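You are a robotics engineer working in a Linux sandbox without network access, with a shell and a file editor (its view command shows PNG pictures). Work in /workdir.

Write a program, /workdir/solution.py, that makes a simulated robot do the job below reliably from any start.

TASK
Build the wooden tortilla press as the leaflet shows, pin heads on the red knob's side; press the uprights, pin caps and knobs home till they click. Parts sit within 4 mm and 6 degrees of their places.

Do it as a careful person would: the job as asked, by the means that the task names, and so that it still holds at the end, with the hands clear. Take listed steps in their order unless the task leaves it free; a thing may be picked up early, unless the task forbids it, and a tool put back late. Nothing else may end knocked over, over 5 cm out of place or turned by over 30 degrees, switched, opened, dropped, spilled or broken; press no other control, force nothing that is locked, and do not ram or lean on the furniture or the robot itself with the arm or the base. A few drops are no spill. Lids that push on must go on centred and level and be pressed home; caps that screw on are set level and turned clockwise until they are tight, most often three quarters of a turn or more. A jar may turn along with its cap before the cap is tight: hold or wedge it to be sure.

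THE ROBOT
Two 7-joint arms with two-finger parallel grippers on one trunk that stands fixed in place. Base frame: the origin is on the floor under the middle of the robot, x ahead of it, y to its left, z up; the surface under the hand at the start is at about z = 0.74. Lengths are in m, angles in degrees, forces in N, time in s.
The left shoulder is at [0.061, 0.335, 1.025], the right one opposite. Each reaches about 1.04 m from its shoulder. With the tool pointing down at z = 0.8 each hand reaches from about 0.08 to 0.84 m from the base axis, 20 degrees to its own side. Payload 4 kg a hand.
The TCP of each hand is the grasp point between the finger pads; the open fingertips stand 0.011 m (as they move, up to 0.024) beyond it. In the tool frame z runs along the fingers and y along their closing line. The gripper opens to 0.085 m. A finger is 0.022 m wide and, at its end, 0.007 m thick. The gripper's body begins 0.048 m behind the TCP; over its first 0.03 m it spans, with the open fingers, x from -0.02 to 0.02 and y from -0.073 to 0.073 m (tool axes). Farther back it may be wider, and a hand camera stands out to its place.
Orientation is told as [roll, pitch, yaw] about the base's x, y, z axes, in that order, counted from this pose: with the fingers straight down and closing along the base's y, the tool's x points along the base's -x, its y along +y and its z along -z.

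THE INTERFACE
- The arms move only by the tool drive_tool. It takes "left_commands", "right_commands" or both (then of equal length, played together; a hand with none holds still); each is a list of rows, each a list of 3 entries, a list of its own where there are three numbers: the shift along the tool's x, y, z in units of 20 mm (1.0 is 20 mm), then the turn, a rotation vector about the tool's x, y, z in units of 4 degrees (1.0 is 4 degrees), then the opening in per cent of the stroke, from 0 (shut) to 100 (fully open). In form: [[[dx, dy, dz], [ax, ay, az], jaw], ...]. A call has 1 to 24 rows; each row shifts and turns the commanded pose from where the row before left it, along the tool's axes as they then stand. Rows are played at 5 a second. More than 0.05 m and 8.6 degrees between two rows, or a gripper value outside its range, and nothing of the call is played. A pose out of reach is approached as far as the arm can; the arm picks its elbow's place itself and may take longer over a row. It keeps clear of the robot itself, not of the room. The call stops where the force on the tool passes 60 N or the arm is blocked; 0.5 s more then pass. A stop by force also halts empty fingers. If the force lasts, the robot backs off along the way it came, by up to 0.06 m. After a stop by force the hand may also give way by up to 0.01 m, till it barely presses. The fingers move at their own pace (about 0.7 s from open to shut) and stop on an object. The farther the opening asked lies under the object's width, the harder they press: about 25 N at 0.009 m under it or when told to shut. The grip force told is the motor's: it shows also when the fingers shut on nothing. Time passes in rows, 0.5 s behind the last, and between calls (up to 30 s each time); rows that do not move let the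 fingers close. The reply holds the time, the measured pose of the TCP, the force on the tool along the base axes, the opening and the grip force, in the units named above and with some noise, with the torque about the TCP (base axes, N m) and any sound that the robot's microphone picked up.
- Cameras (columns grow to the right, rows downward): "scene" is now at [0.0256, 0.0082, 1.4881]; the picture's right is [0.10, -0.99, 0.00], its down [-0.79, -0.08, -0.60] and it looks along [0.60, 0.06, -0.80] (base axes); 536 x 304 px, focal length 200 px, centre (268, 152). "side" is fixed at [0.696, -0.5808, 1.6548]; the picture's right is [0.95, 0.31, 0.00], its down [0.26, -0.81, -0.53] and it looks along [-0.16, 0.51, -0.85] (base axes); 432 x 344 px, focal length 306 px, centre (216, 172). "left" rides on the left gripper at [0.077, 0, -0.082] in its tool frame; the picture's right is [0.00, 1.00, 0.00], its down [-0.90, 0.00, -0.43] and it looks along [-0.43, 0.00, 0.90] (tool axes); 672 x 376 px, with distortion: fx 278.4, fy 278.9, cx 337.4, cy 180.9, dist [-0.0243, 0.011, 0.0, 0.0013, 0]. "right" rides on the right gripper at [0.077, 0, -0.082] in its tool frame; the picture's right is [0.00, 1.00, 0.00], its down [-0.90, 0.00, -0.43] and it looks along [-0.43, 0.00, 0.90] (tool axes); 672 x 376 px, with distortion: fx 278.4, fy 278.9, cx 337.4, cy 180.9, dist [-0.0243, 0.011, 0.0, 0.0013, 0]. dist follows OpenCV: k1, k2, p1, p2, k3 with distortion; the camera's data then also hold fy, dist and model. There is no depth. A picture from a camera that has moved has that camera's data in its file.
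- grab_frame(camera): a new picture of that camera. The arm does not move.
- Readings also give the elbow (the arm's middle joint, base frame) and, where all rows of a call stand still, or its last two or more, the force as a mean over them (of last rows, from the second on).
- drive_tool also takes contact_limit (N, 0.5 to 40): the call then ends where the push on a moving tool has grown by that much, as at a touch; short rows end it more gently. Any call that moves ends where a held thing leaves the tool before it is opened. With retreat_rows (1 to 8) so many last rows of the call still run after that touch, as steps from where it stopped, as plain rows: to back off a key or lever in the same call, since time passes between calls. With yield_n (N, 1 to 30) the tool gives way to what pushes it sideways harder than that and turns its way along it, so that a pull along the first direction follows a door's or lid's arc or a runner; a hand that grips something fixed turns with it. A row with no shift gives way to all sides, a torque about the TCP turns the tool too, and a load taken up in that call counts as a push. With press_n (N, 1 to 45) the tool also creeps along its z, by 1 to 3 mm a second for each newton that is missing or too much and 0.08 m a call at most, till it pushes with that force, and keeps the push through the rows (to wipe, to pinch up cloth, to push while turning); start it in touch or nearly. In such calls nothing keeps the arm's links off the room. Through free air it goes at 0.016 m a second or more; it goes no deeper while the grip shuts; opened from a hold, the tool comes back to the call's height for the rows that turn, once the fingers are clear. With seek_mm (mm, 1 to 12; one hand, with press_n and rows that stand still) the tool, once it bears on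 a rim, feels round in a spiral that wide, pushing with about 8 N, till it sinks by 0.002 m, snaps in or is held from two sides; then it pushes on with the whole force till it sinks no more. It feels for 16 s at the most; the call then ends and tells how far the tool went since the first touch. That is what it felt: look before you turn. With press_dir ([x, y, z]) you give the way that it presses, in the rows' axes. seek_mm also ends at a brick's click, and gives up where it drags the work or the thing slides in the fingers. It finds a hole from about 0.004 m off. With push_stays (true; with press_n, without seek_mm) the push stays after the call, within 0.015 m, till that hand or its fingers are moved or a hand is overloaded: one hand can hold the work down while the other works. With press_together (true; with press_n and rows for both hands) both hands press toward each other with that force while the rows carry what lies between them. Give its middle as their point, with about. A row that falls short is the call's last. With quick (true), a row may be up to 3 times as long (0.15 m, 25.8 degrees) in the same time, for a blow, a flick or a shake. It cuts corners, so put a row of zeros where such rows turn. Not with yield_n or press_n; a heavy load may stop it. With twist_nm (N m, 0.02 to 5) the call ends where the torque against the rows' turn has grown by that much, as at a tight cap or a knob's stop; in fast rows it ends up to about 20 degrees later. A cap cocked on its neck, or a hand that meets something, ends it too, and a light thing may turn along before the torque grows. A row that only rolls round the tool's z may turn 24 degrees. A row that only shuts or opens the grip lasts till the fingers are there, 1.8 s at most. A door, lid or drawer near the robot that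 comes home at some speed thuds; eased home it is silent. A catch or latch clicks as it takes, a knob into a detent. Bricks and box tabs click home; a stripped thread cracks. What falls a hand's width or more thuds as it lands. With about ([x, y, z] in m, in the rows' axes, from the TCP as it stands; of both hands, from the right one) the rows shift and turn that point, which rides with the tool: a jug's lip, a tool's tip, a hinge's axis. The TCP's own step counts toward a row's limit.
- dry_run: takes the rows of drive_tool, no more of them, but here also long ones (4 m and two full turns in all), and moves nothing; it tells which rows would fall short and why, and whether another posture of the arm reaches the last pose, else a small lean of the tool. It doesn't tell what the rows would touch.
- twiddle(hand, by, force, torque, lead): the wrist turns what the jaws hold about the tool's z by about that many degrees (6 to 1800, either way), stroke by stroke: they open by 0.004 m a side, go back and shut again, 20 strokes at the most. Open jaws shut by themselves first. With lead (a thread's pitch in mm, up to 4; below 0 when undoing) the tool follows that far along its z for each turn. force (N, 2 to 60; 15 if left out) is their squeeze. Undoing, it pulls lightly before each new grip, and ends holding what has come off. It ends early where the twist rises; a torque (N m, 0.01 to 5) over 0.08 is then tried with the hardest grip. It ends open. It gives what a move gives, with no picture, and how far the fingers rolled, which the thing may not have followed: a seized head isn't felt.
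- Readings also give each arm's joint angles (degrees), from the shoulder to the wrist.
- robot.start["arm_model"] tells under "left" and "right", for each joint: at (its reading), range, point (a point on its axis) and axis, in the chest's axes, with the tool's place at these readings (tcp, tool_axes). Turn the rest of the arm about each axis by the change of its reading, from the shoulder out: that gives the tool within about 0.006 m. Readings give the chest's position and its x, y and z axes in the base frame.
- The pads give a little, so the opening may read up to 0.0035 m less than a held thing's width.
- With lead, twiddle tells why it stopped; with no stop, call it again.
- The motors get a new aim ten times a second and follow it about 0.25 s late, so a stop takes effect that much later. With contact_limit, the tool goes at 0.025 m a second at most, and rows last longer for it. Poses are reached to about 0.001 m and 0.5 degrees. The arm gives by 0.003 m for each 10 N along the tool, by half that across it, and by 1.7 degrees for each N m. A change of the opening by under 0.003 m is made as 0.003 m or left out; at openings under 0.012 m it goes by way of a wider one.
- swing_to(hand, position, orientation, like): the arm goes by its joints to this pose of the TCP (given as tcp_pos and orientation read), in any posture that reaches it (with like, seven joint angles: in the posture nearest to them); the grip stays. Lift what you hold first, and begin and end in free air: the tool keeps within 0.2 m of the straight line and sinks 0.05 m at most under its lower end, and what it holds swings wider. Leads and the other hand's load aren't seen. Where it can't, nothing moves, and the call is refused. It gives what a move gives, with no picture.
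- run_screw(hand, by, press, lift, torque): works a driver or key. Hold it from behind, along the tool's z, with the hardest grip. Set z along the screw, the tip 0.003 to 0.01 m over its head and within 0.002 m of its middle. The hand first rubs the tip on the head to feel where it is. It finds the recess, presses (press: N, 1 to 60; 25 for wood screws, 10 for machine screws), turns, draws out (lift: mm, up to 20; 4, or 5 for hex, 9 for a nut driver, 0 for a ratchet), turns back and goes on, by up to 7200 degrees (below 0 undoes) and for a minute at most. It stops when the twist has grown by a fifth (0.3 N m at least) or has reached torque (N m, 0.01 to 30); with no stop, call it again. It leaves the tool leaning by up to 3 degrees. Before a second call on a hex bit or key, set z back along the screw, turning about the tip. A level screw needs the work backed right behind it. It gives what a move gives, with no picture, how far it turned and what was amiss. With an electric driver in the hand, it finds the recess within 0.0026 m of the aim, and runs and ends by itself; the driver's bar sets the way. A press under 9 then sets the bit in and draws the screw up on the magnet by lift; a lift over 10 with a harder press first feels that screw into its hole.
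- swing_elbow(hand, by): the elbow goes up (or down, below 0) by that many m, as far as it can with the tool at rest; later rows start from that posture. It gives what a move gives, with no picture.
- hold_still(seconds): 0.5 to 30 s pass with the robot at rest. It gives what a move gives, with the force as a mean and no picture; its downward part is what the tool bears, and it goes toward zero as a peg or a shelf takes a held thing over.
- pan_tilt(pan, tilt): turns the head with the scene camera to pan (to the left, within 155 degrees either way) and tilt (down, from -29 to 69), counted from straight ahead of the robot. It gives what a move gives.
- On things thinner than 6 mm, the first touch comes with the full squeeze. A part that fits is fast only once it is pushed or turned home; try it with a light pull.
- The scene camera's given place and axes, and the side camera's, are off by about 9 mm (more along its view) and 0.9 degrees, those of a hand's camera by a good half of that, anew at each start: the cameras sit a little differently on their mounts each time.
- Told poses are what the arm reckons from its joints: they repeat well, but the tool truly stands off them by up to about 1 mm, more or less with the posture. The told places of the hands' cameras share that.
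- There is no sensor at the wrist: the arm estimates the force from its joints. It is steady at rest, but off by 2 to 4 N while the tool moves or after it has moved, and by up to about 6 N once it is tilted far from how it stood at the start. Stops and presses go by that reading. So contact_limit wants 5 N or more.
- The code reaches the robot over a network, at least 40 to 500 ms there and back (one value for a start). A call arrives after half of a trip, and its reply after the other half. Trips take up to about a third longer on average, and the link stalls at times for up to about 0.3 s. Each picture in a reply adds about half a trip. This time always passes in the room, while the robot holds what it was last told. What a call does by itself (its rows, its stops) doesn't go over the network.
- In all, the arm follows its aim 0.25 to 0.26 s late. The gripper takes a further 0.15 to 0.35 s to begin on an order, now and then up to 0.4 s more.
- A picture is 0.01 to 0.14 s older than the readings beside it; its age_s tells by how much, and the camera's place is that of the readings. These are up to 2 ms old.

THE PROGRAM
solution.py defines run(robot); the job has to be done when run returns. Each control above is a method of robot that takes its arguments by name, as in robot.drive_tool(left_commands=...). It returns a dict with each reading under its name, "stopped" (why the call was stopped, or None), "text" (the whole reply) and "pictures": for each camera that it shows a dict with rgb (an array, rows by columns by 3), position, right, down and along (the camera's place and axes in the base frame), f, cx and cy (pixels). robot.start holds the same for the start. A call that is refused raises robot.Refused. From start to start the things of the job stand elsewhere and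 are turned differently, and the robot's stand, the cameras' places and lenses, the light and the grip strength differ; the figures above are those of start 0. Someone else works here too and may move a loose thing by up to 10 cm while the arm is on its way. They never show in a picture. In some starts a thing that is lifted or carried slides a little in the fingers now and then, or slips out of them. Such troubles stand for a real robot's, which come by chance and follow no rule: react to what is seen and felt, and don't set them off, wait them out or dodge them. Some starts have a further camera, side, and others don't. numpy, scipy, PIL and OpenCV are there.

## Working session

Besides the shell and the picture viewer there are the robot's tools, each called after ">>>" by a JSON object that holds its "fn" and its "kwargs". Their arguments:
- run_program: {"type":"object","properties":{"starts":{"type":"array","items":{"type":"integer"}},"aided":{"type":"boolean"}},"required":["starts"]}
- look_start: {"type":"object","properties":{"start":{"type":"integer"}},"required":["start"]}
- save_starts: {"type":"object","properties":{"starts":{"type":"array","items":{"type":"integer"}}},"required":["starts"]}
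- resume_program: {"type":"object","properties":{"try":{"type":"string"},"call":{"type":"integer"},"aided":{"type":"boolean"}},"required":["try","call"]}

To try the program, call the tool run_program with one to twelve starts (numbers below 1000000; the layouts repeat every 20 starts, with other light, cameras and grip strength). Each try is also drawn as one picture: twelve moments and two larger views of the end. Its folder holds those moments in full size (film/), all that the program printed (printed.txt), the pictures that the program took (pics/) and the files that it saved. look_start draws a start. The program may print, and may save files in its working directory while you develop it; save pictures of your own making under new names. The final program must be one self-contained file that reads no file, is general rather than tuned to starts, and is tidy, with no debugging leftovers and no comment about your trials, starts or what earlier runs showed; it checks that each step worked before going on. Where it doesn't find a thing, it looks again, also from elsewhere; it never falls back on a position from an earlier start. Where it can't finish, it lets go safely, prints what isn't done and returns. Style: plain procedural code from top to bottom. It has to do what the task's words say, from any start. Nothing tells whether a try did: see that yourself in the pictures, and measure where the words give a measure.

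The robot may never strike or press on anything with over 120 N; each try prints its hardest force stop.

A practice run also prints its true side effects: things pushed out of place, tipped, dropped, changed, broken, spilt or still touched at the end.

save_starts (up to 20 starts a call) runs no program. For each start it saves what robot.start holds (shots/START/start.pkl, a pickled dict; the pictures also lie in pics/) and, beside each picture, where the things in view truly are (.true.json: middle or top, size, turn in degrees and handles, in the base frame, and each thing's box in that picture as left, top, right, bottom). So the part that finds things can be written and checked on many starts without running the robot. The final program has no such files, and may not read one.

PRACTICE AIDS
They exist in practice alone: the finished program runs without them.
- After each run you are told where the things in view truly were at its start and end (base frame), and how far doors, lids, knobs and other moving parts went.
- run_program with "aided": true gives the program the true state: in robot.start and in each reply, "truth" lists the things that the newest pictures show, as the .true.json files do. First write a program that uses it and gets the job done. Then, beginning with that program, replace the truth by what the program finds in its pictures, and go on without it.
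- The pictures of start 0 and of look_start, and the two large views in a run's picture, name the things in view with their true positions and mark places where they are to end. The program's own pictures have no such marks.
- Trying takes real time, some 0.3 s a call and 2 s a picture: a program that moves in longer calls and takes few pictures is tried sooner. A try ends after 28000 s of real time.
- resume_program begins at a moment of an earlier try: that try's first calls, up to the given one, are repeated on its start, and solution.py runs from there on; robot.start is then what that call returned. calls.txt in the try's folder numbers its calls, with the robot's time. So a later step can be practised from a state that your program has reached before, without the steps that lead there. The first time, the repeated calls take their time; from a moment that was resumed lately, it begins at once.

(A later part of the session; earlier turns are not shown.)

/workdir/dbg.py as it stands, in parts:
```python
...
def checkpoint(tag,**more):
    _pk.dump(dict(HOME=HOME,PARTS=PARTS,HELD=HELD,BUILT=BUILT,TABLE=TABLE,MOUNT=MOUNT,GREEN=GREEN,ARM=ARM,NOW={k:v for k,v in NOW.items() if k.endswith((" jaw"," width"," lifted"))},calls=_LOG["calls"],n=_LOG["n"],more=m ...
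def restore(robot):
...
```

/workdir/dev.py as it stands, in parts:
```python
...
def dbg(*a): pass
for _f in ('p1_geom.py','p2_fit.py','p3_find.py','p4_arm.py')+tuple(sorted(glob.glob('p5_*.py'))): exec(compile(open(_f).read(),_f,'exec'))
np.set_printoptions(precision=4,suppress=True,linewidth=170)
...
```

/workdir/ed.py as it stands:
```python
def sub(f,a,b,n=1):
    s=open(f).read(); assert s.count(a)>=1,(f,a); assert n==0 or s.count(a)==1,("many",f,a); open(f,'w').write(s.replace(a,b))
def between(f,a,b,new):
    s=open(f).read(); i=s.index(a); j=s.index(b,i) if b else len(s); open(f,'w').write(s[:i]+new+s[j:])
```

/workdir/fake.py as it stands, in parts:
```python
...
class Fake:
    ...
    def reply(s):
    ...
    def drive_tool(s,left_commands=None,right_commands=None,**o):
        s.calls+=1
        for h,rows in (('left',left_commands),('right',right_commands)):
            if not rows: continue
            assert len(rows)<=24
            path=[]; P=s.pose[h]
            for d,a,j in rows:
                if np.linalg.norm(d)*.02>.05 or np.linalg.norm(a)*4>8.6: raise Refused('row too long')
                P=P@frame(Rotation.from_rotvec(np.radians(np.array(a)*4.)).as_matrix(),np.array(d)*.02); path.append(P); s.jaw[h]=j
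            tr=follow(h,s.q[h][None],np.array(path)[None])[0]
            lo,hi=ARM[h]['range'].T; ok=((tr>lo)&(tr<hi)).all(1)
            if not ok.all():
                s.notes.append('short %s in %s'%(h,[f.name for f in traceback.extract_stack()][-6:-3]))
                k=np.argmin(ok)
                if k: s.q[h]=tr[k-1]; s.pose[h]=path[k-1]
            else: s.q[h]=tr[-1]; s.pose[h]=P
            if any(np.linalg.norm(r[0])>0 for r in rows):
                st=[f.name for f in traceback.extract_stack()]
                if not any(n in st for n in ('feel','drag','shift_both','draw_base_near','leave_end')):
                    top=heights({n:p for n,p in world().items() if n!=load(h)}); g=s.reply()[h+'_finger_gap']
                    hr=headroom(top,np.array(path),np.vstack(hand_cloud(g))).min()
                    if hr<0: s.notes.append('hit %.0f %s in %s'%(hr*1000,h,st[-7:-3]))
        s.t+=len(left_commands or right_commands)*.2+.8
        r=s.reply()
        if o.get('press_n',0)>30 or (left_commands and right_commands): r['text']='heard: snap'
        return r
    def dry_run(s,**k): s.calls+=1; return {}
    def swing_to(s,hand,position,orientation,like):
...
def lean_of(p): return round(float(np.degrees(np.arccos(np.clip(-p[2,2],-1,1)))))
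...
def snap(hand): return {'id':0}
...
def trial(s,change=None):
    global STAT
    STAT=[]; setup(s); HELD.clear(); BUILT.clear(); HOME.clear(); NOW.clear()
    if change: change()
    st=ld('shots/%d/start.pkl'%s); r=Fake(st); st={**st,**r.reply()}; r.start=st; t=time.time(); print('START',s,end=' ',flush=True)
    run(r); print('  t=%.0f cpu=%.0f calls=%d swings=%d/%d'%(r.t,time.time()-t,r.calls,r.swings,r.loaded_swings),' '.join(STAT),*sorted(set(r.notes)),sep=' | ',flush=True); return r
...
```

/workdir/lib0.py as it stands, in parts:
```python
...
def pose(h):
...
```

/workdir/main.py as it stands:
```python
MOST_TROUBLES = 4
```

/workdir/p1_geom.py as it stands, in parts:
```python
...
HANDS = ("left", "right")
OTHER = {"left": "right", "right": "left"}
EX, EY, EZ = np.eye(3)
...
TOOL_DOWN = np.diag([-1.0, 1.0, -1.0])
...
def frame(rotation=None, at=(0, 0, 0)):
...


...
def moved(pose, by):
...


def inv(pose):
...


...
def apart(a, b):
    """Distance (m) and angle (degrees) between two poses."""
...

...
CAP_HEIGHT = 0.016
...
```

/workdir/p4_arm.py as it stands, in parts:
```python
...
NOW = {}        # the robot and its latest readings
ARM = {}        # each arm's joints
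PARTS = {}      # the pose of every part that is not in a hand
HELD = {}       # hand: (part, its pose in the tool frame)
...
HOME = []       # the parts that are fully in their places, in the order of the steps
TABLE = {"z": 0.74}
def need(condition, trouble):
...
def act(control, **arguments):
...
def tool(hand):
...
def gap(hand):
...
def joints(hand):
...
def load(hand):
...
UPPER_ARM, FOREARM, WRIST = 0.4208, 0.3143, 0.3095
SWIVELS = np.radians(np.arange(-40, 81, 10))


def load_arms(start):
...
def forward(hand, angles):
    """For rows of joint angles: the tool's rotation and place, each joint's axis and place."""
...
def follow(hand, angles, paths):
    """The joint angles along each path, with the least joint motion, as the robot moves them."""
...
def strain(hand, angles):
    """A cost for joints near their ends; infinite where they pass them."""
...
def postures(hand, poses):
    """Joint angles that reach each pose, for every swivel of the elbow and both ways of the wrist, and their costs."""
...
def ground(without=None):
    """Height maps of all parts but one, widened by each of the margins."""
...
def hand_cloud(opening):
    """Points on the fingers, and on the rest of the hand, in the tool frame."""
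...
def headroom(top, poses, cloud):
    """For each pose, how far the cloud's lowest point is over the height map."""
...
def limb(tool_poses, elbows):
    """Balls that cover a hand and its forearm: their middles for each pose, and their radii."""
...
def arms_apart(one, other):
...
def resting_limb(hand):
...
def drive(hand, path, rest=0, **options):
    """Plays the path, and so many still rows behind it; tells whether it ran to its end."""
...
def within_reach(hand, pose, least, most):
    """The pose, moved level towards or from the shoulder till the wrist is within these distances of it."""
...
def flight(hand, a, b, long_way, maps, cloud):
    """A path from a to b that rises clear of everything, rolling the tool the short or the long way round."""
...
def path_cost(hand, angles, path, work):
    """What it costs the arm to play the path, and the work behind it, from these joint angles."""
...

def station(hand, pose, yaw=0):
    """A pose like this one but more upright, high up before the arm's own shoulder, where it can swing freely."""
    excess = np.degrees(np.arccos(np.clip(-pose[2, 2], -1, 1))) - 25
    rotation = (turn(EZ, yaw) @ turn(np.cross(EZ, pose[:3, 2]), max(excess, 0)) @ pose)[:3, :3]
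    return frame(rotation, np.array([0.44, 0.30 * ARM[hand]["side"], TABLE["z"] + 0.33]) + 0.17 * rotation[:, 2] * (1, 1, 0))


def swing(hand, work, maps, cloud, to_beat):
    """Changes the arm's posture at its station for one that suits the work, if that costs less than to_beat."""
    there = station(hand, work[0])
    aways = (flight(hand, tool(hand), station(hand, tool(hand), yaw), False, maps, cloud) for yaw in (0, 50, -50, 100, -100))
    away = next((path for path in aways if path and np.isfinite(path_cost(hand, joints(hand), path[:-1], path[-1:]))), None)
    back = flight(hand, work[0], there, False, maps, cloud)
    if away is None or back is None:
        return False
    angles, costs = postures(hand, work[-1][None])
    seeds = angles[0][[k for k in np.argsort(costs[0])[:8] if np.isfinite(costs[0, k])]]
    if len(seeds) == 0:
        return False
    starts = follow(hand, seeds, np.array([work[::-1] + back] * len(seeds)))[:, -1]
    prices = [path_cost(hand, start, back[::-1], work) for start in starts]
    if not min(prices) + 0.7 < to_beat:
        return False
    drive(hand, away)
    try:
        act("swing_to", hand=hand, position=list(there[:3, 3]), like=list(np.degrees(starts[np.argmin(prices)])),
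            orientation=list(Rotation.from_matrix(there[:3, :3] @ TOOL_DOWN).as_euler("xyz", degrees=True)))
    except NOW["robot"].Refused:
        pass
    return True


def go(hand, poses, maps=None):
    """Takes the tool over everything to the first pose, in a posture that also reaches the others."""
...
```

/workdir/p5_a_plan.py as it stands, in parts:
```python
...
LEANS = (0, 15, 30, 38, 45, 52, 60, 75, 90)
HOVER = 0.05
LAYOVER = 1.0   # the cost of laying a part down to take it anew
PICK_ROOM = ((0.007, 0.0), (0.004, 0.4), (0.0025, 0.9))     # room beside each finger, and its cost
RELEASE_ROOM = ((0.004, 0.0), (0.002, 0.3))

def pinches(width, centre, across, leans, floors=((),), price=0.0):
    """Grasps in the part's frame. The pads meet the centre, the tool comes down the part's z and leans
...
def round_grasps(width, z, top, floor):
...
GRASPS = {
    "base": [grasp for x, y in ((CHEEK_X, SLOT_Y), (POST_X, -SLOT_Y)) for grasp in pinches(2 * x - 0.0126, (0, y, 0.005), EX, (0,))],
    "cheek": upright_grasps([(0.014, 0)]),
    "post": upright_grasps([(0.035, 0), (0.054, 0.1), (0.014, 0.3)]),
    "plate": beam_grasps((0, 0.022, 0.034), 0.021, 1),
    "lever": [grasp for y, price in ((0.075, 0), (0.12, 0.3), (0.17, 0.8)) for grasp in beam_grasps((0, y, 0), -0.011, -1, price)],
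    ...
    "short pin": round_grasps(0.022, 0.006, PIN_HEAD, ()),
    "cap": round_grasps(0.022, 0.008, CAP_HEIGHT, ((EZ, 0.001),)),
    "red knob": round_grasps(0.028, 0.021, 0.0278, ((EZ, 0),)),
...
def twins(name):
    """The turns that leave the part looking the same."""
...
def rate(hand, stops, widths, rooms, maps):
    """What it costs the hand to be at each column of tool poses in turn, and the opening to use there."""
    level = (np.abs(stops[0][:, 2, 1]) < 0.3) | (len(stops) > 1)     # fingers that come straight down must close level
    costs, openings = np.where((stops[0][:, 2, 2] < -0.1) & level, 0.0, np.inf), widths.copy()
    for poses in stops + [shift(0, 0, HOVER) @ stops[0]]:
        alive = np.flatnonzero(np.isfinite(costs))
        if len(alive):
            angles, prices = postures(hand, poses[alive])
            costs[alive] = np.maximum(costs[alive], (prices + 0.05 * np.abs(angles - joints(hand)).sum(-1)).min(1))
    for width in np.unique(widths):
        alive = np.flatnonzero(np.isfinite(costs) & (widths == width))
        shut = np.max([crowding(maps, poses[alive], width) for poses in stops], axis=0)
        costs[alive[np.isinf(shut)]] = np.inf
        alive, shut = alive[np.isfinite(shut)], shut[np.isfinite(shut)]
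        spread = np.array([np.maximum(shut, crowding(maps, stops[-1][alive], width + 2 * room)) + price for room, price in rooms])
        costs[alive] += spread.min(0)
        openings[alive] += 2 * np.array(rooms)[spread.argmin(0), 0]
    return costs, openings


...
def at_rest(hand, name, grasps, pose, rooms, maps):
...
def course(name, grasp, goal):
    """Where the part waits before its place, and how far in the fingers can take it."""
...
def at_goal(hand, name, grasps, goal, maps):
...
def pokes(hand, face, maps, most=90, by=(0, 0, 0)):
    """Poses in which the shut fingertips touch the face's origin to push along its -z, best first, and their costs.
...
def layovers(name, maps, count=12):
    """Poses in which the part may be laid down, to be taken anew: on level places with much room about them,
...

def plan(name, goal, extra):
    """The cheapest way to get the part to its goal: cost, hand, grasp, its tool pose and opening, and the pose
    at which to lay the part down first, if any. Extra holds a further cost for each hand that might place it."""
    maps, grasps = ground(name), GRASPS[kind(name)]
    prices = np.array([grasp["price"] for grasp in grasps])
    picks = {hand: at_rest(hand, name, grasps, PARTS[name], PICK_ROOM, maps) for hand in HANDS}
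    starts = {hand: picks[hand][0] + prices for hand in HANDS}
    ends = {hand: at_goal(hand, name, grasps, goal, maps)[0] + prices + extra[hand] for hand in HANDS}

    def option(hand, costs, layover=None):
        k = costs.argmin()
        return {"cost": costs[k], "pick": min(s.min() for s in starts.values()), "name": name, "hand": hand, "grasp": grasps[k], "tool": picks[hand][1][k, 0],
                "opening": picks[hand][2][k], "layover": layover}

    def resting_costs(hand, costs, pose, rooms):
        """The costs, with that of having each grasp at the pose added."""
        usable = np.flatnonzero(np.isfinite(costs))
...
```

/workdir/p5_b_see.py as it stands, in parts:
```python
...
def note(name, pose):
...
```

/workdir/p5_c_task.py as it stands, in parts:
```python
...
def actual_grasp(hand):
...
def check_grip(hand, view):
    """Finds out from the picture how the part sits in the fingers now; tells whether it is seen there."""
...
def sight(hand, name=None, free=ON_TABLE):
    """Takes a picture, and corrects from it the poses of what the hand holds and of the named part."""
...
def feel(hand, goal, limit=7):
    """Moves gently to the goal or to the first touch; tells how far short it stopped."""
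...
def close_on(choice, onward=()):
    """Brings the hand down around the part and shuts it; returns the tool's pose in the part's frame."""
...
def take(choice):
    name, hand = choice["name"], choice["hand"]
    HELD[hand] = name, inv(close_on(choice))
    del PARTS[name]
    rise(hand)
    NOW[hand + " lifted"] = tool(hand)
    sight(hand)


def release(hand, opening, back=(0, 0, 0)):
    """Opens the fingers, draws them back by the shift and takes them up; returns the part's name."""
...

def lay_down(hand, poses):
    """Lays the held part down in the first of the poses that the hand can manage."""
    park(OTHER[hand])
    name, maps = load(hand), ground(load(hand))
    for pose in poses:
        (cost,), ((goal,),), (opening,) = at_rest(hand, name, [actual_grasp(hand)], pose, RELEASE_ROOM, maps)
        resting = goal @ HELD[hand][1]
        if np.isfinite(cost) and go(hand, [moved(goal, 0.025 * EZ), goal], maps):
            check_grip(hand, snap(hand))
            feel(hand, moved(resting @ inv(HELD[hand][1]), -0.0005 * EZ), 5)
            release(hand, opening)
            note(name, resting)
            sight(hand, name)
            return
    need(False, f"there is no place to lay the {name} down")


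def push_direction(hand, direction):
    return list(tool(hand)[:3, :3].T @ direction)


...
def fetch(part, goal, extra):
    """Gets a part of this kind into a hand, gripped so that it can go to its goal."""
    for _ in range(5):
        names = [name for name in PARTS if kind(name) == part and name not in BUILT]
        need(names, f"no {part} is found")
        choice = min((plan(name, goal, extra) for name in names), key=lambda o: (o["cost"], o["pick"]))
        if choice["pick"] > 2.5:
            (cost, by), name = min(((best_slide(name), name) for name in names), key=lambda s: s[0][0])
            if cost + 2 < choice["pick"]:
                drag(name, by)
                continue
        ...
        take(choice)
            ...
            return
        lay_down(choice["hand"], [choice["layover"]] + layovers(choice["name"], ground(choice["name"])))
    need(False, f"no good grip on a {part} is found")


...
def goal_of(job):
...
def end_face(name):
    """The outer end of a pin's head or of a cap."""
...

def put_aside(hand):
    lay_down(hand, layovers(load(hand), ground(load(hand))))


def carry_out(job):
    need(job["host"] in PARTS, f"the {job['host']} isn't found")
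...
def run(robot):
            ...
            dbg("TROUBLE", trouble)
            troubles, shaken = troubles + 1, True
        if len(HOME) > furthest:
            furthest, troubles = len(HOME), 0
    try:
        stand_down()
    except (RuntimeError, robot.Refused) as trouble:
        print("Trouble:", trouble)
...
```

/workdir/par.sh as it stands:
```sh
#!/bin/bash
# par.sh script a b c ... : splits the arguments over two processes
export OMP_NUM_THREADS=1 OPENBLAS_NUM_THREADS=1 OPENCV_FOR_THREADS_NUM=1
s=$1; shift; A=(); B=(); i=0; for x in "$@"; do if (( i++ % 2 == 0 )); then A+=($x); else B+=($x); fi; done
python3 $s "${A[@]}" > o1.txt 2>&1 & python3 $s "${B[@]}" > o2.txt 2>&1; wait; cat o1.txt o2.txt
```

```bash
cd /workdir; ./par.sh fake.py $(seq 0 19) | grep -v -E "^    drag|TROUBLE" | cut -c1-330
```

```text
START 0     drag post 2 [0.022 0.012 0.   ]
The press is built.
  t=632 cpu=25 calls=344 swings=6/2 | lba:0.2 rch:0.9 lch:1.4 lpl:0.5 rlo:1.5 lca:3.0 lre:0.3 rpo:0.6 DRAG rpo:1.9L rpo:0.6 rle:1.0 rsh:1.1 lca:2.6 rgr:0.1
START 2     drag cheek 2 [0.039 0.022 0.   ]
The press is built.
  t=688 cpu=38 calls=392 swings=2/0 | rba:0.2 DRAG rch:2.1L rch:0.5 DRAG rch:2.4L rch:0.5 lpl:0.7 rlo:1.7 lca:3.4 rre:0.1 rpo:2.4L rpo:0.6 DRAG rpo:2.4L rpo:0.7 rle:0.7 rsh:1.1 lca:2.7 rgr:0.2
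START 4 Trouble: the left arm can't get to the place of the short pin
Trouble: there is no place to lay the short pin down
Trouble: there is no place to lay the short pin down
Trouble: there is no place to lay the short pin down
Not done: lever, short pin, cap, green knob
  t=561 cpu=56 calls=309 swings=5/0 | lba:0.2 lch:0.5 rch:2.8L rch:0.8 lpl:0.5 rlo:1.6 lca:15.8L rca:13.9 lre:0.2 lpo:0.4 rpo:3.0L lpo:0.9 lle:0.4 lsh:1.1
START 6 The press is built.
  t=659 cpu=39 calls=369 swings=2/1 | lba:0.1 rch:2.9 rch:3.0L rch:0.8 lpl:0.5 llo:2.7L llo:1.3 rca:3.3 lre:0.1 rpo:0.5 rpo:5.6L lpo:1.9 lle:0.9 lsh:2.6L lsh:1.2 rca:2.8 rgr:0.2 | hit -21 left in ['run_through', 'leave', 'release', 'slide']
START 8     drag cheek 2 [0.032 0.032 0.   ]
The press is built.
  t=668 cpu=42 calls=365 swings=5/2 | rch:2.4L lch:0.8 DRAG rch:2.6L lch:1.1 lpl:0.4 rlo:1.6 rca:3.7 lre:0.2 lpo:0.3 rpo:2.5L lpo:1.0 lle:0.5 lsh:1.1 rca:2.5 lgr:0.2 | hit -15 right in ['run_through', 'leave', 'release', 'slide']
START 10 The press is built.
  t=628 cpu=62 calls=344 swings=4/1 | rch:2.3L rch:0.7 rch:4.2L rch:0.7 lpl:0.6 rlo:1.0 lca:2.9 rre:0.2 rpo:0.2 rpo:3.8L rpo:0.8 lle:2.6 lsh:0.6 lca:2.5 rgr:0.3
START 12 The press is built.
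  t=617 cpu=39 calls=342 swings=3/1 | lba:0.1 lch:0.2 rch:3.4L rch:1.5 lpl:0.6 rlo:1.5 lca:3.0 rre:0.2 rpo:0.3 lpo:4.0L lpo:0.8 lle:0.5 lsh:1.1 lca:2.6 lgr:0.4
START 14     drag cheek 1 [ 0.018 -0.018  0.   ]
The press is built.
  t=637 cpu=42 calls=347 swings=7/3 | DRAG rch:1.0 DRAG rch:2.1 lpl:0.5 rlo:1.5 lca:3.0 rre:0.3 rpo:0.3 rpo:2.8L lpo:1.3 lle:0.6 lsh:1.2 lca:2.7 rgr:0.2
START 16     drag cheek 2 [-0.    -0.045  0.   ]
The press is built.
  t=666 cpu=42 calls=368 swings=8/1 | lba:0.2 rch:2.9L rch:0.6 DRAG rch:2.1L rch:0.9 lpl:0.5 rlo:1.5 lca:3.3 rre:0.3 rpo:0.3 rpo:2.8L lpo:1.0 lle:0.9 lsh:1.2 lca:2.7 rgr:0.2 | hit -14 right in ['run_through', 'leave', 'release', 'slide'] | hit -33 left in ['run_through', 'leave', 'release', 'slide']
START 18     drag cheek 1 [0.    0.025 0.   ]
The press is built.
  t=641 cpu=39 calls=365 swings=2/1 | DRAG lch:1.8L lch:0.5 DRAG rch:2.3L rch:0.9 rpl:0.7 rlo:1.4 lca:2.9 lre:0.2 rpo:0.4 DRAG rpo:1.9L rpo:0.6 rle:0.4 rsh:1.2 lca:2.5 rgr:0.2
START 1     drag cheek 2 [-0.013 -0.022  0.   ]
The press is built.
  t=687 cpu=40 calls=378 swings=3/1 | lba:0.1 lch:3.6L lch:0.7 DRAG rch:3.7L lch:1.0 lpl:0.6 rlo:1.6 rca:3.0 lre:0.2 DRAG rpo:0.6 DRAG lpo:2.6 lle:0.6 lsh:1.1 rca:2.5 rgr:0.2 | hit -16 right in ['run_through', 'leave', 'release', 'slide']
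START 3     drag cheek 1 [ 0.022 -0.013  0.   ]
The press is built.
  t=614 cpu=59 calls=347 swings=2/1 | lch:0.5 DRAG lch:2.5L lch:0.8 lpl:0.6 rlo:1.6 rca:5.4L rca:3.7 lre:0.1 lpo:0.3 DRAG rpo:1.0 lle:0.5 lsh:1.1 rca:2.5 lgr:0.2 | hit -16 right in ['cap_pin', 'leave', 'release', 'slide']
START 5 The press is built.
  t=599 cpu=49 calls=336 swings=4/0 | rch:2.0L rch:0.4 rch:2.5L rch:0.7 lpl:0.5 rlo:1.5 lca:3.2 lre:0.2 lpo:0.5 rpo:2.7 lle:0.7 lsh:1.1 lca:2.4 rgr:0.2
START 7     drag post 2 [0.039 0.022 0.   ]
The press is built.
  t=609 cpu=40 calls=342 swings=2/0 | rch:2.1L rch:0.6 rch:2.7L rch:0.5 lpl:0.5 rlo:1.4 lca:2.9 rre:0.3 rpo:0.2 DRAG lpo:2.3 rle:0.5 rsh:1.2 lca:2.8 rgr:0.3
START 9     drag cheek 1 [0.024 0.006 0.   ]
The press is built.
  t=662 cpu=46 calls=361 swings=3/2 | DRAG rch:1.9 DRAG rch:2.5L lch:0.8 lpl:0.4 rlo:1.4 lca:2.7 rre:0.2 rpo:0.2 lpo:3.0L rpo:1.0 lle:0.5 lsh:1.2 lca:2.8 lgr:0.2 | hit -15 left in ['cap_pin', 'leave', 'release', 'slide'] | hit -21 left in ['run_through', 'leave', 'release', 'slide']
START 11     drag cheek 2 [-0.022  0.012  0.   ]
The press is built.
  t=605 cpu=44 calls=341 swings=2/1 | lch:0.2 DRAG rch:1.8 lpl:0.5 rlo:1.5 lca:2.9 lre:0.3 rpo:2.6L rpo:0.8 rpo:3.6L rpo:1.0 lle:0.7 lsh:0.9 lca:2.7 lgr:0.3 | hit -33 left in ['run_through', 'leave', 'release', 'slide']
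START 13 The press is built.
  t=590 cpu=51 calls=339 swings=0/0 | rch:1.2 rch:4.6L rch:1.0 lpl:0.5 rlo:1.5 lca:2.9 rre:0.2 rpo:2.1L rpo:0.8 rpo:3.7L rpo:0.5 rle:0.9 rsh:1.2 lca:2.4 rgr:0.2
START 15 Trouble: the left arm can't get to the place of the short pin
Trouble: there is no place to lay the short pin down
Trouble: there is no place to lay the short pin down
Trouble: there is no place to lay the short pin down
Not done: lever, short pin, cap, green knob
  t=544 cpu=71 calls=306 swings=4/1 | lch:0.4 rch:2.5L rch:0.7 lpl:0.5 rlo:1.5 lca:2.8 rre:0.2 rpo:3.0L lpo:0.8 rpo:3.9L rpo:0.8 lle:0.6 lsh:1.2
START 17     drag post 2 [0.   0.07 0.  ]
The press is built.
  t=611 cpu=31 calls=339 swings=1/1 | lba:0.1 lch:2.6L lch:0.8 lch:1.1 lpl:0.5 llo:1.3 rca:3.0 lre:0.3 lpo:0.5 DRAG rpo:2.6 lle:0.9 lsh:1.1 rca:2.6 lgr:0.2
START 19 Trouble: the right arm can't get to the place of the cheek 2
The press is built.
  t=702 cpu=43 calls=379 swings=10/2 | lba:0.2 rch:3.0L rch:0.8 DRAG rch:0.6 rpl:0.8 rlo:1.4 rca:3.4 lre:0.2 rpo:1.8 rpo:3.1L lpo:1.4 rle:0.5 rsh:1.2 rca:2.6 rgr:0.3
```

```bash
cd /workdir; cat t15.py; ./par.sh t15.py 15 19 | cut -c1-260 | head -60
```

```text
import sys
A=sys.argv[1:]; sys.argv=sys.argv[:1]
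exec(open('fake.py').read().split("if __name__")[0])
_go=go
class Stop(Exception): pass
def go(hand,poses,maps=None):
    ok=_go(hand,poses,maps)
    st=[f.name for f in traceback.extract_stack()]
    if not ok and st[-2] in ('close_on','<genexpr>') and 'go_to_best' not in st:
        maps=maps or ground(load(hand))
        cloud = np.vstack(hand_cloud(gap(hand)) + ((carry(HELD[hand][1], part_cloud(HELD[hand][0])),) if hand in HELD else ()))
        work=chain(list(poses),.02); print('FAIL',hand,work[0][:3,3],work[0][:3,2],work[0][:3,0],'now',tool(hand)[:3,3],np.degrees(joints(hand)).round(), 'other',tool(OTHER[hand])[:3,3],NOW[OTHER[hand]+'_elbow'])
        a,c=postures(hand,work[-1][None]); print(np.degrees(a[0,c[0].argmin()]).round(),c.min())
        for lw in (False,True):
            p=flight(hand,tool(hand),work[0],lw,maps,cloud)
            if p is None: print('no flight'); continue
            P=np.array(p+work); tr=follow(hand,joints(hand)[None],P[None])[0]; s=strain(hand,tr); el=forward(hand,tr)[3][:,3]
            print(lw,len(p),'strain bad at',np.flatnonzero(np.isinf(s))[:3],np.degrees(tr[np.argmax(np.isinf(s))]).round(),'room',arms_apart(limb(P,el),resting_limb(OTHER[hand])).min().round(3),'elbow',el[:,2].min().round(2))
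        there=station(hand,work[0]); back=flight(hand,work[0],there,False,maps,cloud); print('station',there[:3,3],back is None)
        seeds=a[0][[k for k in np.argsort(c[0])[:8] if np.isfinite(c[0,k])]]
        T=follow(hand,seeds,np.array([work[::-1]+back]*len(seeds)))
        for t in T[:3]:
            s=strain(hand,t); print('  seed',np.degrees(t[0]).round(),np.flatnonzero(np.isinf(s))[:2],len(t),np.degrees(t[np.argmax(np.isinf(s))]).round(),np.degrees(t[-1]).round(),path_cost(hand,t[-1],back[::-1],work))
        raise Stop
    return ok
for s in A:
    try: trial(int(s))
    except Stop: pass
print(TABLE['outline'].min(0),TABLE['outline'].max(0))
START 15 FAIL left [ 0.4312 -0.1219  0.8604] [ 0.8641  0.4507 -0.2241] [-0.432   0.8926  0.1294] now [ 0.5583 -0.3873  0.8841] [ 57.  80. -53.  39. 117.  69.  87.] other [ 0.26 -0.56  1.05] [np.float64(0.003913811661366368), np.float64(-0.3947560254003197), np
[ 66.  70. -21.  85.  83. 100. 120.] 0.0006018644188424027
False 17 strain bad at [14 15 16] [ 62.  74. -41.  70.  98. 117. 136.] room 0.146 elbow 1.1
True 42 strain bad at [25 26 27] [  54.   85.  -70.   61.  134.  116. -103.] room 0.15 elbow 0.92
station [0.5037 0.3332 1.07  ] False
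  seed [ 66.  70. -21.  84.  83. 100. 121.] [21 22] 27 [ -2.  12. -41. 111.  51.  55. 184.] [-25.   7. -39. 102.  25.  55. 226.] inf
  seed [ 72.  69. -10.  84.  77.  93. 122.] [20 21] 27 [ 21.  14. -22. 111.  55.  54. 175.] [ -6.   5. -17. 102.  21.  54. 230.] inf
  seed [ 78.  68.   0.  85.  70.  86. 124.] [20 21] 27 [ 33.  13.  -7. 112.  51.  51. 178.] [  9.   4.  -0. 103.  19.  54. 232.] inf
[ 0.206 -0.542  0.74 ] [0.922 0.794 0.74 ]
START 19 FAIL right [ 0.4543 -0.0656  0.8428] [ 0.2226 -0.8369 -0.5   ] [ 0.1285 -0.4832  0.866 ] now [ 0.6414 -0.2439  0.8452] [ 13.  69. -22.  35.  38. 103.  34.] other [ 0.4503 -0.0503  0.8578] [np.float64(0.4671328144668858), np.float64(0.2569400112913109)
[  53.   70.  -11.   66.   47.   98. -153.] 0.003935496714760753
False 22 strain bad at [] [ 14.  67. -21.  40.  38. 100.  25.] room -0.094 elbow 1.17
True 31 strain bad at [26 27 28] [ 35.  71. -44.  66.  67. 114. 179.] room -0.085 elbow 1.11
station [ 0.4585 -0.3694  1.07  ] False
  seed [  53.   70.  -11.   65.   47.   98. -153.] [] 18 [  53.   70.  -11.   65.   47.   98. -153.] [  1.  11. -15.  96.  29.  76. -98.] inf
  seed [  49.   72.  -21.   65.   54.  103. -157.] [] 18 [  49.   72.  -21.   65.   54.  103. -157.] [ -13.   13.  -33.   95.   32.   78. -102.] inf
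  seed [  58.   70.    0.   66.   39.   94. -149.] [] 18 [  58.   70.    0.   66.   39.   94. -149.] [ 13.  10.   0.  96.  26.  74. -96.] inf
[ 0.378 -0.546  0.74 ] [0.934 0.794 0.74 ]
```

```bash
cd /workdir; cat > e.py <<'E'
from ed import *
between('p4_arm.py','def swing(hand','def go(hand','''def best_entry(hand, work, maps, cloud):
    """The cost, the station and the joint angles there from which the arm best reaches the work."""
    angles, costs = postures(hand, work[-1][None])
    seeds = angles[0][[k for k in np.argsort(costs[0])[:8] if np.isfinite(costs[0, k])]]
    entries = [(np.inf, None, None)]
    for yaw in STATION_YAWS if len(seeds) else ():
        there = station(hand, work[0], yaw)
        back = flight(hand, work[0], there, False, maps, cloud)
        if back and min(entry[0] for entry in entries) > 0.6:
            starts = follow(hand, seeds, np.array([work[::-1] + back] * len(seeds)))[:, -1]
            entries += [(path_cost(hand, start, back[::-1], work), there, start) for start in starts]
    return min(entries, key=lambda entry: entry[0])


def way_out(hand, maps, cloud):
    """A path to a station, or else just high enough to swing from there; None if there is neither."""
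    here = tool(hand)
    ends = [station(hand, here, yaw) for yaw in STATION_YAWS]
    ends += [within_reach(hand, frame(end[:3, :3], np.append(here[:2, 3], end[2, 3])), 0.42, 0.68) for end in ends + [frame(here[:3, :3], ends[0][:3, 3])]]
    paths = (flight(hand, here, end, False, maps, cloud) for end in ends)
    return next((path for path in paths if path and np.isfinite(path_cost(hand, joints(hand), path[:-1], path[-1:]))), None)


def swing(hand, work, maps, cloud, to_beat):
    """Changes the arm's posture at its station for one that suits the work, if that costs less than to_beat."""
    cost, there, angles = best_entry(hand, work, maps, cloud)
    away = way_out(hand, maps, cloud) if cost + 0.7 < to_beat else None
    if away is None or not drive(hand, away):
        return False
    try:
        act("swing_to", hand=hand, position=list(there[:3, 3]), like=list(np.degrees(angles)),
            orientation=list(Rotation.from_matrix(there[:3, :3] @ TOOL_DOWN).as_euler("xyz", degrees=True)))
    except NOW["robot"].Refused:
        pass
    return True


''')
sub('p4_arm.py','''SWIVELS = np.radians(np.arange(-40, 81, 10))
''','''SWIVELS = np.radians(np.arange(-40, 81, 10))
STATION_YAWS = (0, 50, -50, 100, -100)
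''')
sub('p4_arm.py','def station(hand, pose, yaw=0):','def station(hand, pose, yaw):')
sub('p5_a_plan.py','''    for width in np.unique(widths):
        alive''','''    costs += 0.3 * (1 + stops[0][:, 2, 2]) ** 2
    for width in np.unique(widths):
        alive''')
E
python3 e.py; cat > t26.py <<'E'
import sys
A=sys.argv[1:]; sys.argv=sys.argv[:1]
exec(open('fake.py').read().split("if __name__")[0])
_park=park
def park(hand):
    _park(hand)
    if np.linalg.norm(tool(hand)[:3,3]-[0.26,0.56*ARM[hand]['side'],1.05])>.04:
        print('PARK FAILED',hand,tool(hand)[:3,3],tool(hand)[:3,2],np.degrees(joints(hand)).round(),[f.name for f in traceback.extract_stack()][-4:-1],tool(OTHER[hand])[:3,3])
_co=carry_out
def carry_out(job):
    if job['part']=='cap' and '4' in A:
        maps=ground(); G=GRASPS['cap']
        for h in HANDS:
            e=at_goal(h,'cap 1',G,goal_of(job),ground('cap 1'))[0]
            print(h,'poke',min(pokes(h,end_face(job['host']),maps)[1],default=np.inf),'cap',[(lean_of(G[k]['pose']),round(float(e[k]),1)) for k in np.argsort(e)[:8]],goal_of(job)[:3,3],goal_of(job)[:3,2])
    _co(job)
for s in A: trial(int(s))
E
./par.sh t26.py 19 4 15| cut -c1-300
```

```text
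START 19 PARK FAILED left [ 0.4503 -0.0503  0.8578] [ 0.  0. -1.] [  12.   80.  -99.   79.   82.  101. -108.] ['fetch', 'take', 'close_on'] [ 0.26 -0.56  1.05]
PARK FAILED left [ 0.4503 -0.0503  0.8578] [ 0.  0. -1.] [  12.   80.  -99.   79.   82.  101. -108.] ['carry_out', 'fetch', 'lay_down'] [ 0.7404 -0.3242  0.8147]
PARK FAILED left [ 0.4503 -0.0503  0.8578] [ 0.  0. -1.] [  12.   80.  -99.   79.   82.  101. -108.] ['fetch', 'take', 'close_on'] [ 0.637  -0.2515  0.8422]
PARK FAILED left [ 0.4503 -0.0503  0.8578] [ 0.  0. -1.] [  12.   80.  -99.   79.   82.  101. -108.] ['carry_out', 'plug', 'bring'] [ 0.6414 -0.2439  0.8452]
Trouble: the right arm can't get to the place of the cheek 2
    TROUBLE the right arm can't get to the place of the cheek 2
    drag cheek 1 [-0.012  0.043  0.   ]
The press is built.
  t=642 cpu=43 calls=363 swings=4/0 | lba:0.2 rch:3.1L rch:0.8 DRAG rch:0.7 rpl:0.8 rlo:1.5 rca:3.4 lre:0.2 rpo:1.9 rpo:3.3L lpo:1.0 rle:0.5 rsh:1.3 rca:2.7 rgr:0.2
START 15 The press is built.
  t=627 cpu=67 calls=350 swings=3/2 | lch:0.4 rch:2.6L rch:0.8 lpl:0.5 rlo:1.6 lca:3.0 lre:0.3 rpo:3.2L lpo:0.8 rpo:4.0L lpo:1.1 lle:0.6 lsh:1.3 lca:2.9 rgr:0.2 | hit -32 left in ['run_through', 'leave', 'release', 'slide']
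START 4 left poke 1.3702015618300705 cap [(0, inf), (0, inf), (0, inf), (0, inf), (15, inf), (15, inf), (15, inf), (15, inf)] [0.6692 0.0184 0.792 ] [ 0.3858  0.9226 -0.    ]
right poke 1.2497371543312654 cap [(110, 1.8), (110, 1.9), (0, inf), (0, inf), (15, inf), (15, inf), (0, inf), (0, inf)] [0.6692 0.0184 0.792 ] [ 0.3858  0.9226 -0.    ]
left poke 1.115419200133063 cap [(75, 1.0), (75, 1.0), (90, 1.1), (60, 1.1), (60, 1.1), (52, 1.1), (52, 1.1), (45, 1.1)] [0.4616 0.0922 0.832 ] [ 0.3858  0.9226 -0.    ]
right poke 1.3342607873295977 cap [(90, 1.1), (75, 1.2), (75, 1.2), (90, 1.2), (75, 1.4), (75, 1.4), (110, 1.4), (110, 1.6)] [0.4616 0.0922 0.832 ] [ 0.3858  0.9226 -0.    ]
The press is built.
  t=649 cpu=49 calls=363 swings=4/0 | lba:0.2 lch:0.5 rch:2.9L rch:0.8 lpl:0.5 rlo:1.6 lca:15.8L rca:14.0 lre:0.3 lpo:0.5 rpo:3.0L lpo:1.1 lle:0.5 lsh:1.3 lca:2.9 rgr:0.4 | hit -27 left in ['run_through', 'leave', 'release', 'slide']
```

```bash
cd /workdir; cat > t27.py <<'E'
import sys
sys.argv=sys.argv[:1]
exec(open('fake.py').read().split("if __name__")[0])
class Stop(Exception): pass
_co=carry_out
def carry_out(job):
    if job['part']=='cap':
        maps=ground('cap 1'); G=GRASPS['cap']; print(PARTS['base'][:3,3],TABLE['outline'][:,0].min())
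        for g in G[::2]:
            c=course('cap 1',g,goal_of(job)); P=c[1]@twins('cap')@g['pose']; k=P[:,2,2].argmin(); p=P[k:k+1]
            f,b=hand_cloud(g['width'])
            print(lean_of(g['pose']),lean_of(p[0]),'posture %.2f'%postures('left',p)[1].min(),'fingers',[round(headroom(m,p,f)[0]*1000) for m in maps],'body',[round(headroom(m,p,b)[0]*1000) for m in maps])
        top=maps[0]; im=np.clip((top-0.73)*2500,0,255).astype(np.uint8)[100:700,150:1000][::-1,::-1]; cv2.imwrite('pics/a.png',im)
        raise Stop
    _co(job)
try: trial(4)
except Stop: pass
E
python3 t27.py
```

```text
START 4 [0.5511 0.0212 0.772 ] 0.378
0 90 posture inf fingers [-26, -39, -40, -42] body [-64, -70, -76, -76]
0 90 posture inf fingers [-25, -38, -38, -41] body [-63, -63, -75, -75]
15 75 posture inf fingers [-6, -9, -27, -31] body [-24, -25, -25, -37]
15 75 posture inf fingers [-2, -5, -23, -27] body [-21, -21, -21, -33]
30 60 posture 0.54 fingers [-5, -9, -18, -32] body [22, 13, 6, -2]
30 60 posture 0.50 fingers [-1, -4, -13, -27] body [27, 18, 11, 3]
38 52 posture 0.06 fingers [-2, -11, -17, -31] body [27, 17, 10, 3]
38 52 posture 0.06 fingers [3, -6, -12, -26] body [32, 22, 15, 8]
45 45 posture 0.00 fingers [-4, -12, -18, -28] body [20, 20, 14, 7]
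45 45 posture 0.00 fingers [1, -7, -13, -23] body [25, 25, 19, 12]
52 38 posture 0.00 fingers [-3, -14, -19, -27] body [23, 17, 17, 12]
52 38 posture 0.00 fingers [2, -9, -14, -22] body [27, 22, 22, 16]
60 30 posture 0.00 fingers [-1, -16, -21, -26] body [21, 21, 16, 16]
60 30 posture 0.00 fingers [3, -12, -17, -22] body [25, 25, 20, 20]
75 15 posture 0.00 fingers [0, -20, -23, -26] body [27, 24, 18, 17]
75 15 posture 0.00 fingers [3, -17, -21, -24] body [29, 26, 21, 19]
90 0 posture 0.00 fingers [2, -23, -26, -27] body [16, 15, 13, 13]
110 20 posture 0.00 fingers [-1, -3, -11, -27] body [10, 9, 8, 7]
135 45 posture 0.38 fingers [1, -3, -9, -11] body [-2, -3, -4, -5]
```

```bash
cd /workdir; cat > e.py <<'E'
from ed import *
sub('p5_a_plan.py','RELEASE_ROOM = ((0.004, 0.0), (0.002, 0.3))','RELEASE_ROOM = ((0.004, 0.0), (0.002, 0.3), (0.001, 0.9))')
sub('t26.py',"""    _park(hand)
""","""    _park(hand)
    if np.linalg.norm(tool(hand)[:3,3]-[0.26,0.56*ARM[hand]['side'],1.05])>.04:
        maps=ground(); cloud=np.vstack(hand_cloud(gap(hand))); here=tool(hand)
        for end in [station(hand,here,y) for y in STATION_YAWS]:
            p=flight(hand,here,end,False,maps,cloud)
            if p is None: print('no flight',headroom(maps[-1],here[None],cloud)); continue
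            P=np.array(p); tr=follow(hand,joints(hand)[None],P[None])[0]; s=strain(hand,tr); el=forward(hand,tr)[3][:,3]
            print(len(p),'strain bad at',np.flatnonzero(np.isinf(s))[:3],np.degrees(tr[np.argmax(np.isinf(s))]).round(),'room',arms_apart(limb(P,el),resting_limb(OTHER[hand])).min().round(3),'elbow',el[:,2].min().round(2),el[0,2])
""")
E
python3 e.py; ./par.sh t26.py 19 4 | cut -c1-300 | awk '!s[$0]++'
```

```text
START 19 13 strain bad at [ 8  9 10] [ -22.   69. -120.   94.   64.  116.  -99.] room 0.467 elbow 1.11 1.1132155613207388
13 strain bad at [10 11 12] [ -33.   63. -120.   92.   59.  115. -134.] room 0.467 elbow 1.11 1.1143294166996367
13 strain bad at [7 8 9] [ -17.   72. -120.   94.   67.  117.  -70.] room 0.467 elbow 1.11 1.1121019063841646
15 strain bad at [12 13 14] [ -36.   57. -114.   91.   55.  109. -176.] room 0.463 elbow 1.11 1.1136228516892044
15 strain bad at [7 8 9] [ -12.   75. -119.   94.   70.  117.  -49.] room 0.463 elbow 1.11 1.1098164314778358
PARK FAILED left [ 0.4503 -0.0503  0.8578] [ 0.  0. -1.] [  12.   80.  -99.   79.   82.  101. -108.] ['fetch', 'take', 'close_on'] [ 0.26 -0.56  1.05]
13 strain bad at [ 8  9 10] [ -22.   69. -120.   94.   64.  116.  -99.] room 0.288 elbow 1.11 1.1132155613207388
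13 strain bad at [10 11 12] [ -33.   63. -120.   92.   59.  115. -134.] room 0.291 elbow 1.11 1.1143294166996367
13 strain bad at [7 8 9] [ -17.   72. -120.   94.   67.  117.  -70.] room 0.285 elbow 1.11 1.1121019063841646
15 strain bad at [12 13 14] [ -36.   57. -114.   91.   55.  109. -176.] room 0.287 elbow 1.11 1.1136228516892044
15 strain bad at [7 8 9] [ -12.   75. -119.   94.   70.  117.  -49.] room 0.279 elbow 1.11 1.1098164314778358
PARK FAILED left [ 0.4503 -0.0503  0.8578] [ 0.  0. -1.] [  12.   80.  -99.   79.   82.  101. -108.] ['carry_out', 'fetch', 'lay_down'] [ 0.7404 -0.3242  0.8147]
13 strain bad at [ 8  9 10] [ -22.   69. -120.   94.   64.  116.  -99.] room 0.151 elbow 1.11 1.1132155613207388
13 strain bad at [10 11 12] [ -33.   63. -120.   92.   59.  115. -134.] room 0.15 elbow 1.11 1.1143294166996367
13 strain bad at [7 8 9] [ -17.   72. -120.   94.   67.  117.  -70.] room 0.148 elbow 1.11 1.1121019063841646
15 strain bad at [12 13 14] [ -36.   57. -114.   91.   55.  109. -176.] room 0.146 elbow 1.11 1.1136228516892044
15 strain bad at [7 8 9] [ -12.   75. -119.   94.   70.  117.  -49.] room 0.142 elbow 1.11 1.1098164314778358
PARK FAILED left [ 0.4503 -0.0503  0.8578] [ 0.  0. -1.] [  12.   80.  -99.   79.   82.  101. -108.] ['fetch', 'take', 'close_on'] [ 0.637  -0.2515  0.8422]
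13 strain bad at [ 8  9 10] [ -22.   69. -120.   94.   64.  116.  -99.] room 0.095 elbow 1.11 1.1132155613207388
13 strain bad at [10 11 12] [ -33.   63. -120.   92.   59.  115. -134.] room 0.095 elbow 1.11 1.1143294166996367
13 strain bad at [7 8 9] [ -17.   72. -120.   94.   67.  117.  -70.] room 0.095 elbow 1.11 1.1121019063841646
15 strain bad at [12 13 14] [ -36.   57. -114.   91.   55.  109. -176.] room 0.092 elbow 1.11 1.1136228516892044
15 strain bad at [7 8 9] [ -12.   75. -119.   94.   70.  117.  -49.] room 0.092 elbow 1.11 1.1098164314778358
PARK FAILED left [ 0.4503 -0.0503  0.8578] [ 0.  0. -1.] [  12.   80.  -99.   79.   82.  101. -108.] ['carry_out', 'plug', 'bring'] [ 0.6414 -0.2439  0.8452]
Trouble: the right arm can't get to the place of the cheek 2
    TROUBLE the right arm can't get to the place of the cheek 2
    drag cheek 1 [-0.012  0.043  0.   ]
The press is built.
  t=642 cpu=62 calls=363 swings=4/0 | lba:0.2 rch:3.1L rch:0.8 DRAG rch:0.7 rpl:0.8 rlo:1.5 rca:3.4 lre:0.2 rpo:1.9 rpo:3.3L lpo:1.0 rle:0.5 rsh:1.3 rca:2.7 rgr:0.2
START 4 left poke 1.3702015618300705 cap [(0, inf), (0, inf), (0, inf), (0, inf), (15, inf), (15, inf), (15, inf), (15, inf)] [0.6692 0.0184 0.792 ] [ 0.3858  0.9226 -0.    ]
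right poke 1.2497371543312654 cap [(110, 1.8), (110, 1.9), (0, inf), (0, inf), (15, inf), (15, inf), (0, inf), (0, inf)] [0.6692 0.0184 0.792 ] [ 0.3858  0.9226 -0.    ]
left poke 1.115419200133063 cap [(75, 1.0), (75, 1.0), (90, 1.1), (60, 1.1), (60, 1.1), (52, 1.1), (52, 1.1), (45, 1.1)] [0.4616 0.0922 0.832 ] [ 0.3858  0.9226 -0.    ]
right poke 1.3342607873295977 cap [(90, 1.1), (75, 1.2), (75, 1.2), (90, 1.2), (75, 1.4), (75, 1.4), (110, 1.4), (110, 1.6)] [0.4616 0.0922 0.832 ] [ 0.3858  0.9226 -0.    ]
  t=649 cpu=49 calls=363 swings=4/0 | lba:0.2 lch:0.5 rch:2.9L rch:0.8 lpl:0.5 rlo:1.6 lca:15.8L rca:14.0 lre:0.3 lpo:0.5 rpo:3.0L lpo:1.1 lle:0.5 lsh:1.3 lca:2.9 rgr:0.4 | hit -27 left in ['run_through', 'leave', 'release', 'slide']
```

```bash
cd /workdir; cat > e.py <<'E'
from ed import *
sub('p5_a_plan.py','(0.002, 0.3), (0.001, 0.9))','(0.002, 0.3), (0.0, 0.9))')
sub('p5_a_plan.py','openings[alive] += 2 * np.array(rooms)[spread.argmin(0), 0]','openings[alive] += 2 * np.maximum(np.array(rooms)[spread.argmin(0), 0], 0.0013)')
sub('p4_arm.py','''    away = way_out(hand, maps, cloud) if cost + 0.7 < to_beat else None
    if away is None or not drive(hand, away):
        return False
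''','''    if not cost + 0.7 < to_beat:
        return False
    away = way_out(hand, maps, cloud)
    if away is None:
        act("swing_elbow", hand=hand, by=0.2)
        away = way_out(hand, maps, cloud)
    if away is None or not drive(hand, away):
        return False
''')
sub('fake.py','''    def dry_run(''','''    def swing_elbow(s,hand,by):
        a,c=postures(hand,s.pose[hand][None]); a=a[0]; z=forward(hand,a)[3][:,3,2]; z0=forward(hand,s.q[hand][None])[3][0,3,2]
        ok=np.isfinite(c[0])&(a[:,5]*s.q[hand][5]>0)&(np.abs(a-s.q[hand]).max(1)<1.6)&(z<z0+by)&(z>z0); s.notes.append('elbow')
        if ok.any(): s.q[hand]=follow(hand,a[ok][z[ok].argmax()][None],s.pose[hand][None,None])[0,0]
        return s.reply()
    def dry_run(''')
sub('fake.py',"""('feel','drag','shift_both','draw_base_near','leave_end')):""","""('feel','drag','shift_both','draw_base_near','leave_end')) and st[-5:-3]!=['release','slide']:""")
E
python3 e.py; ./par.sh t26.py 19 4 | cut -c1-300 | awk '!s[$0]++'
```

```text
START 19     drag cheek 1 [-0.012  0.043  0.   ]
The press is built.
  t=624 cpu=40 calls=350 swings=4/0 | lba:0.2 rch:3.1L rch:0.8 DRAG rch:0.7 rpl:0.8 rlo:1.5 rca:3.4 lre:0.2 rpo:1.9 rpo:3.3L lpo:1.0 rle:0.5 rsh:1.3 rca:2.7 rgr:0.2 | elbow
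START 4 left poke 1.3702015618300705 cap [(45, 2.1), (45, 2.1), (0, inf), (0, inf), (15, inf), (15, inf), (0, inf), (0, inf)] [0.6692 0.0184 0.792 ] [ 0.3858  0.9226 -0.    ]
right poke 1.2497371543312654 cap [(110, 1.8), (110, 1.9), (0, inf), (0, inf), (15, inf), (15, inf), (0, inf), (0, inf)] [0.6692 0.0184 0.792 ] [ 0.3858  0.9226 -0.    ]
left poke 1.3704640370627887 cap [(75, 1.0), (75, 1.0), (60, 1.0), (60, 1.0), (90, 1.0), (52, 1.1), (52, 1.1), (45, 1.1)] [0.4616 0.0922 0.832 ] [ 0.3858  0.9226 -0.    ]
right poke 1.1801439498495914 cap [(90, 1.1), (90, 1.1), (75, 1.2), (75, 1.2), (75, 1.2), (75, 1.2), (110, 1.4), (110, 1.4)] [0.4616 0.0922 0.832 ] [ 0.3858  0.9226 -0.    ]
  t=650 cpu=44 calls=353 swings=6/2 | lba:0.2 lch:0.5 rch:2.9L rch:0.8 lpl:0.5 rlo:1.6 lca:4.1 rre:0.3 rpo:0.3 rpo:3.0L lpo:0.9 lle:0.8 lsh:1.3 lca:2.9 rgr:0.3
```

```bash
cd /workdir; cat > e.py <<'E'
from ed import *
sub('p5_a_plan.py','''    "cap": round_grasps(0.022, 0.008, CAP_HEIGHT, ((EZ, 0.001),)),''','''    "cap": (round_grasps(0.022, 0.008, CAP_HEIGHT, ((EZ, 0.001),))
            + pinches(0.022, (0, 0, 0.008), EY, LEANS[2:], (((EZ, 0.001), (EX, -0.0075)),), 0.7)),''')
sub('p5_a_plan.py','''def plan(name, goal, extra):''','''def doubts(hand, name, grasps):
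    """Further costs for the hand, and for the grasps, with which this step has gone wrong more than once."""
    failed = [choice["grasp"]["pose"] for choice in FAILED if (choice["hand"], choice["name"]) == (hand, name)]
    alike = np.array([sum(apart(pose, grasp["pose"])[1] < 12 for pose in failed) for grasp in grasps])
    return 0.3 * max(len(failed) - 1, 0) + 0.7 * np.maximum(alike - 1, 0)


def plan(name, goal, extra):''')
sub('p5_a_plan.py','''    starts = {hand: picks[hand][0] + prices for hand in HANDS}
    ends = {hand: at_goal(hand, name, grasps, goal, maps)[0] + prices + extra[hand] for hand in HANDS}
''','''    starts = {hand: picks[hand][0] + prices + doubts(hand, name, grasps) for hand in HANDS}
    ends = {hand: at_goal(hand, name, grasps, goal, maps)[0] + prices + doubts(hand, name, grasps) + extra[hand] for hand in HANDS}
''')
sub('p5_a_plan.py','''LAYOVER = 1.0 ''','''FAILED = []     # the choices with which the present step went wrong
LAYOVER = 1.0 ''')
sub('p5_c_task.py','''    HELD[hand] = name, inv(close_on(choice))
    del PARTS[name]
''','''    NOW["choice"] = choice
    HELD[hand] = name, inv(close_on(choice))
    NOW[hand + " origin"] = PARTS.pop(name)
''')
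between('p5_c_task.py','def lay_down','def push_direction','''def lay_down(hand, first=()):
    """Lays the held part down in the first of these poses that the hand can manage; else on any free place,
    or back where it came from. Where the fingers stand out under it, it is let go just over the place."""
    park(OTHER[hand])
    name, maps = load(hand), ground(load(hand))
    places = layovers(name, maps)
    for pose, drop in [(p, 0) for p in [*first, *places, NOW[hand + " origin"]]] + [(p, z) for z in (0.004, 0.009) for p in places]:
        (cost,), ((goal,),), (opening,) = at_rest(hand, name, [actual_grasp(hand)], moved(pose, drop * EZ), RELEASE_ROOM, maps)
        resting = goal @ HELD[hand][1]
        if np.isfinite(cost) and go(hand, [moved(goal, 0.03 * EZ), goal], maps):
            check_grip(hand, snap(hand))
            feel(hand, moved(resting @ inv(HELD[hand][1]), -0.0005 * EZ), 5)
            release(hand, opening)
            note(name, moved(resting, -drop * EZ))
            sight(hand, name)
            return
    need(False, f"there is no place to lay the {name} down")


''')
sub('p5_c_task.py','''        lay_down(choice["hand"], [choice["layover"]] + layovers(choice["name"], ground(choice["name"])))''','''        lay_down(choice["hand"], [choice["layover"]])''')
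sub('p5_c_task.py','''def put_aside(hand):
    lay_down(hand, layovers(load(hand), ground(load(hand))))


''','')
sub('p5_c_task.py','put_aside(hand)','lay_down(hand)',0)
sub('p5_c_task.py','''            troubles, shaken = troubles + 1, True
        if len(HOME) > furthest:
            furthest, troubles = len(HOME), 0
''','''            troubles, shaken = troubles + 1, True
            FAILED.extend(filter(None, [NOW.pop("choice", None)]))
        if len(HOME) > furthest:
            furthest, troubles = len(HOME), 0
            FAILED.clear()
''')
sub('dbg.py','''(" jaw"," width"," lifted")''','''(" jaw"," width"," lifted"," origin")''')
sub('fake.py','HOME.clear();','HOME.clear(); FAILED.clear();')
E
python3 e.py; ./par.sh fake.py 4 6 | cut -c1-300; ./build.sh main.py
```

```text
START 4 The press is built.
  t=651 cpu=41 calls=353 swings=6/2 | lba:0.2 lch:0.5 rch:2.9L rch:0.8 lpl:0.5 rlo:1.6 lca:4.1 rre:0.3 rpo:0.3 rpo:3.0L lpo:0.9 lle:0.8 lsh:1.3 lca:2.9 rgr:0.3
START 6 The press is built.
  t=654 cpu=37 calls=368 swings=1/0 | lba:0.1 rch:3.0 rch:3.1L rch:0.8 lpl:0.5 llo:2.7L llo:1.3 rca:3.4 lre:0.1 rpo:0.5 rpo:5.8L lpo:2.1 lle:0.9 lsh:2.6L lsh:1.2 rca:2.9 lgr:0.2
2106 solution.py
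```

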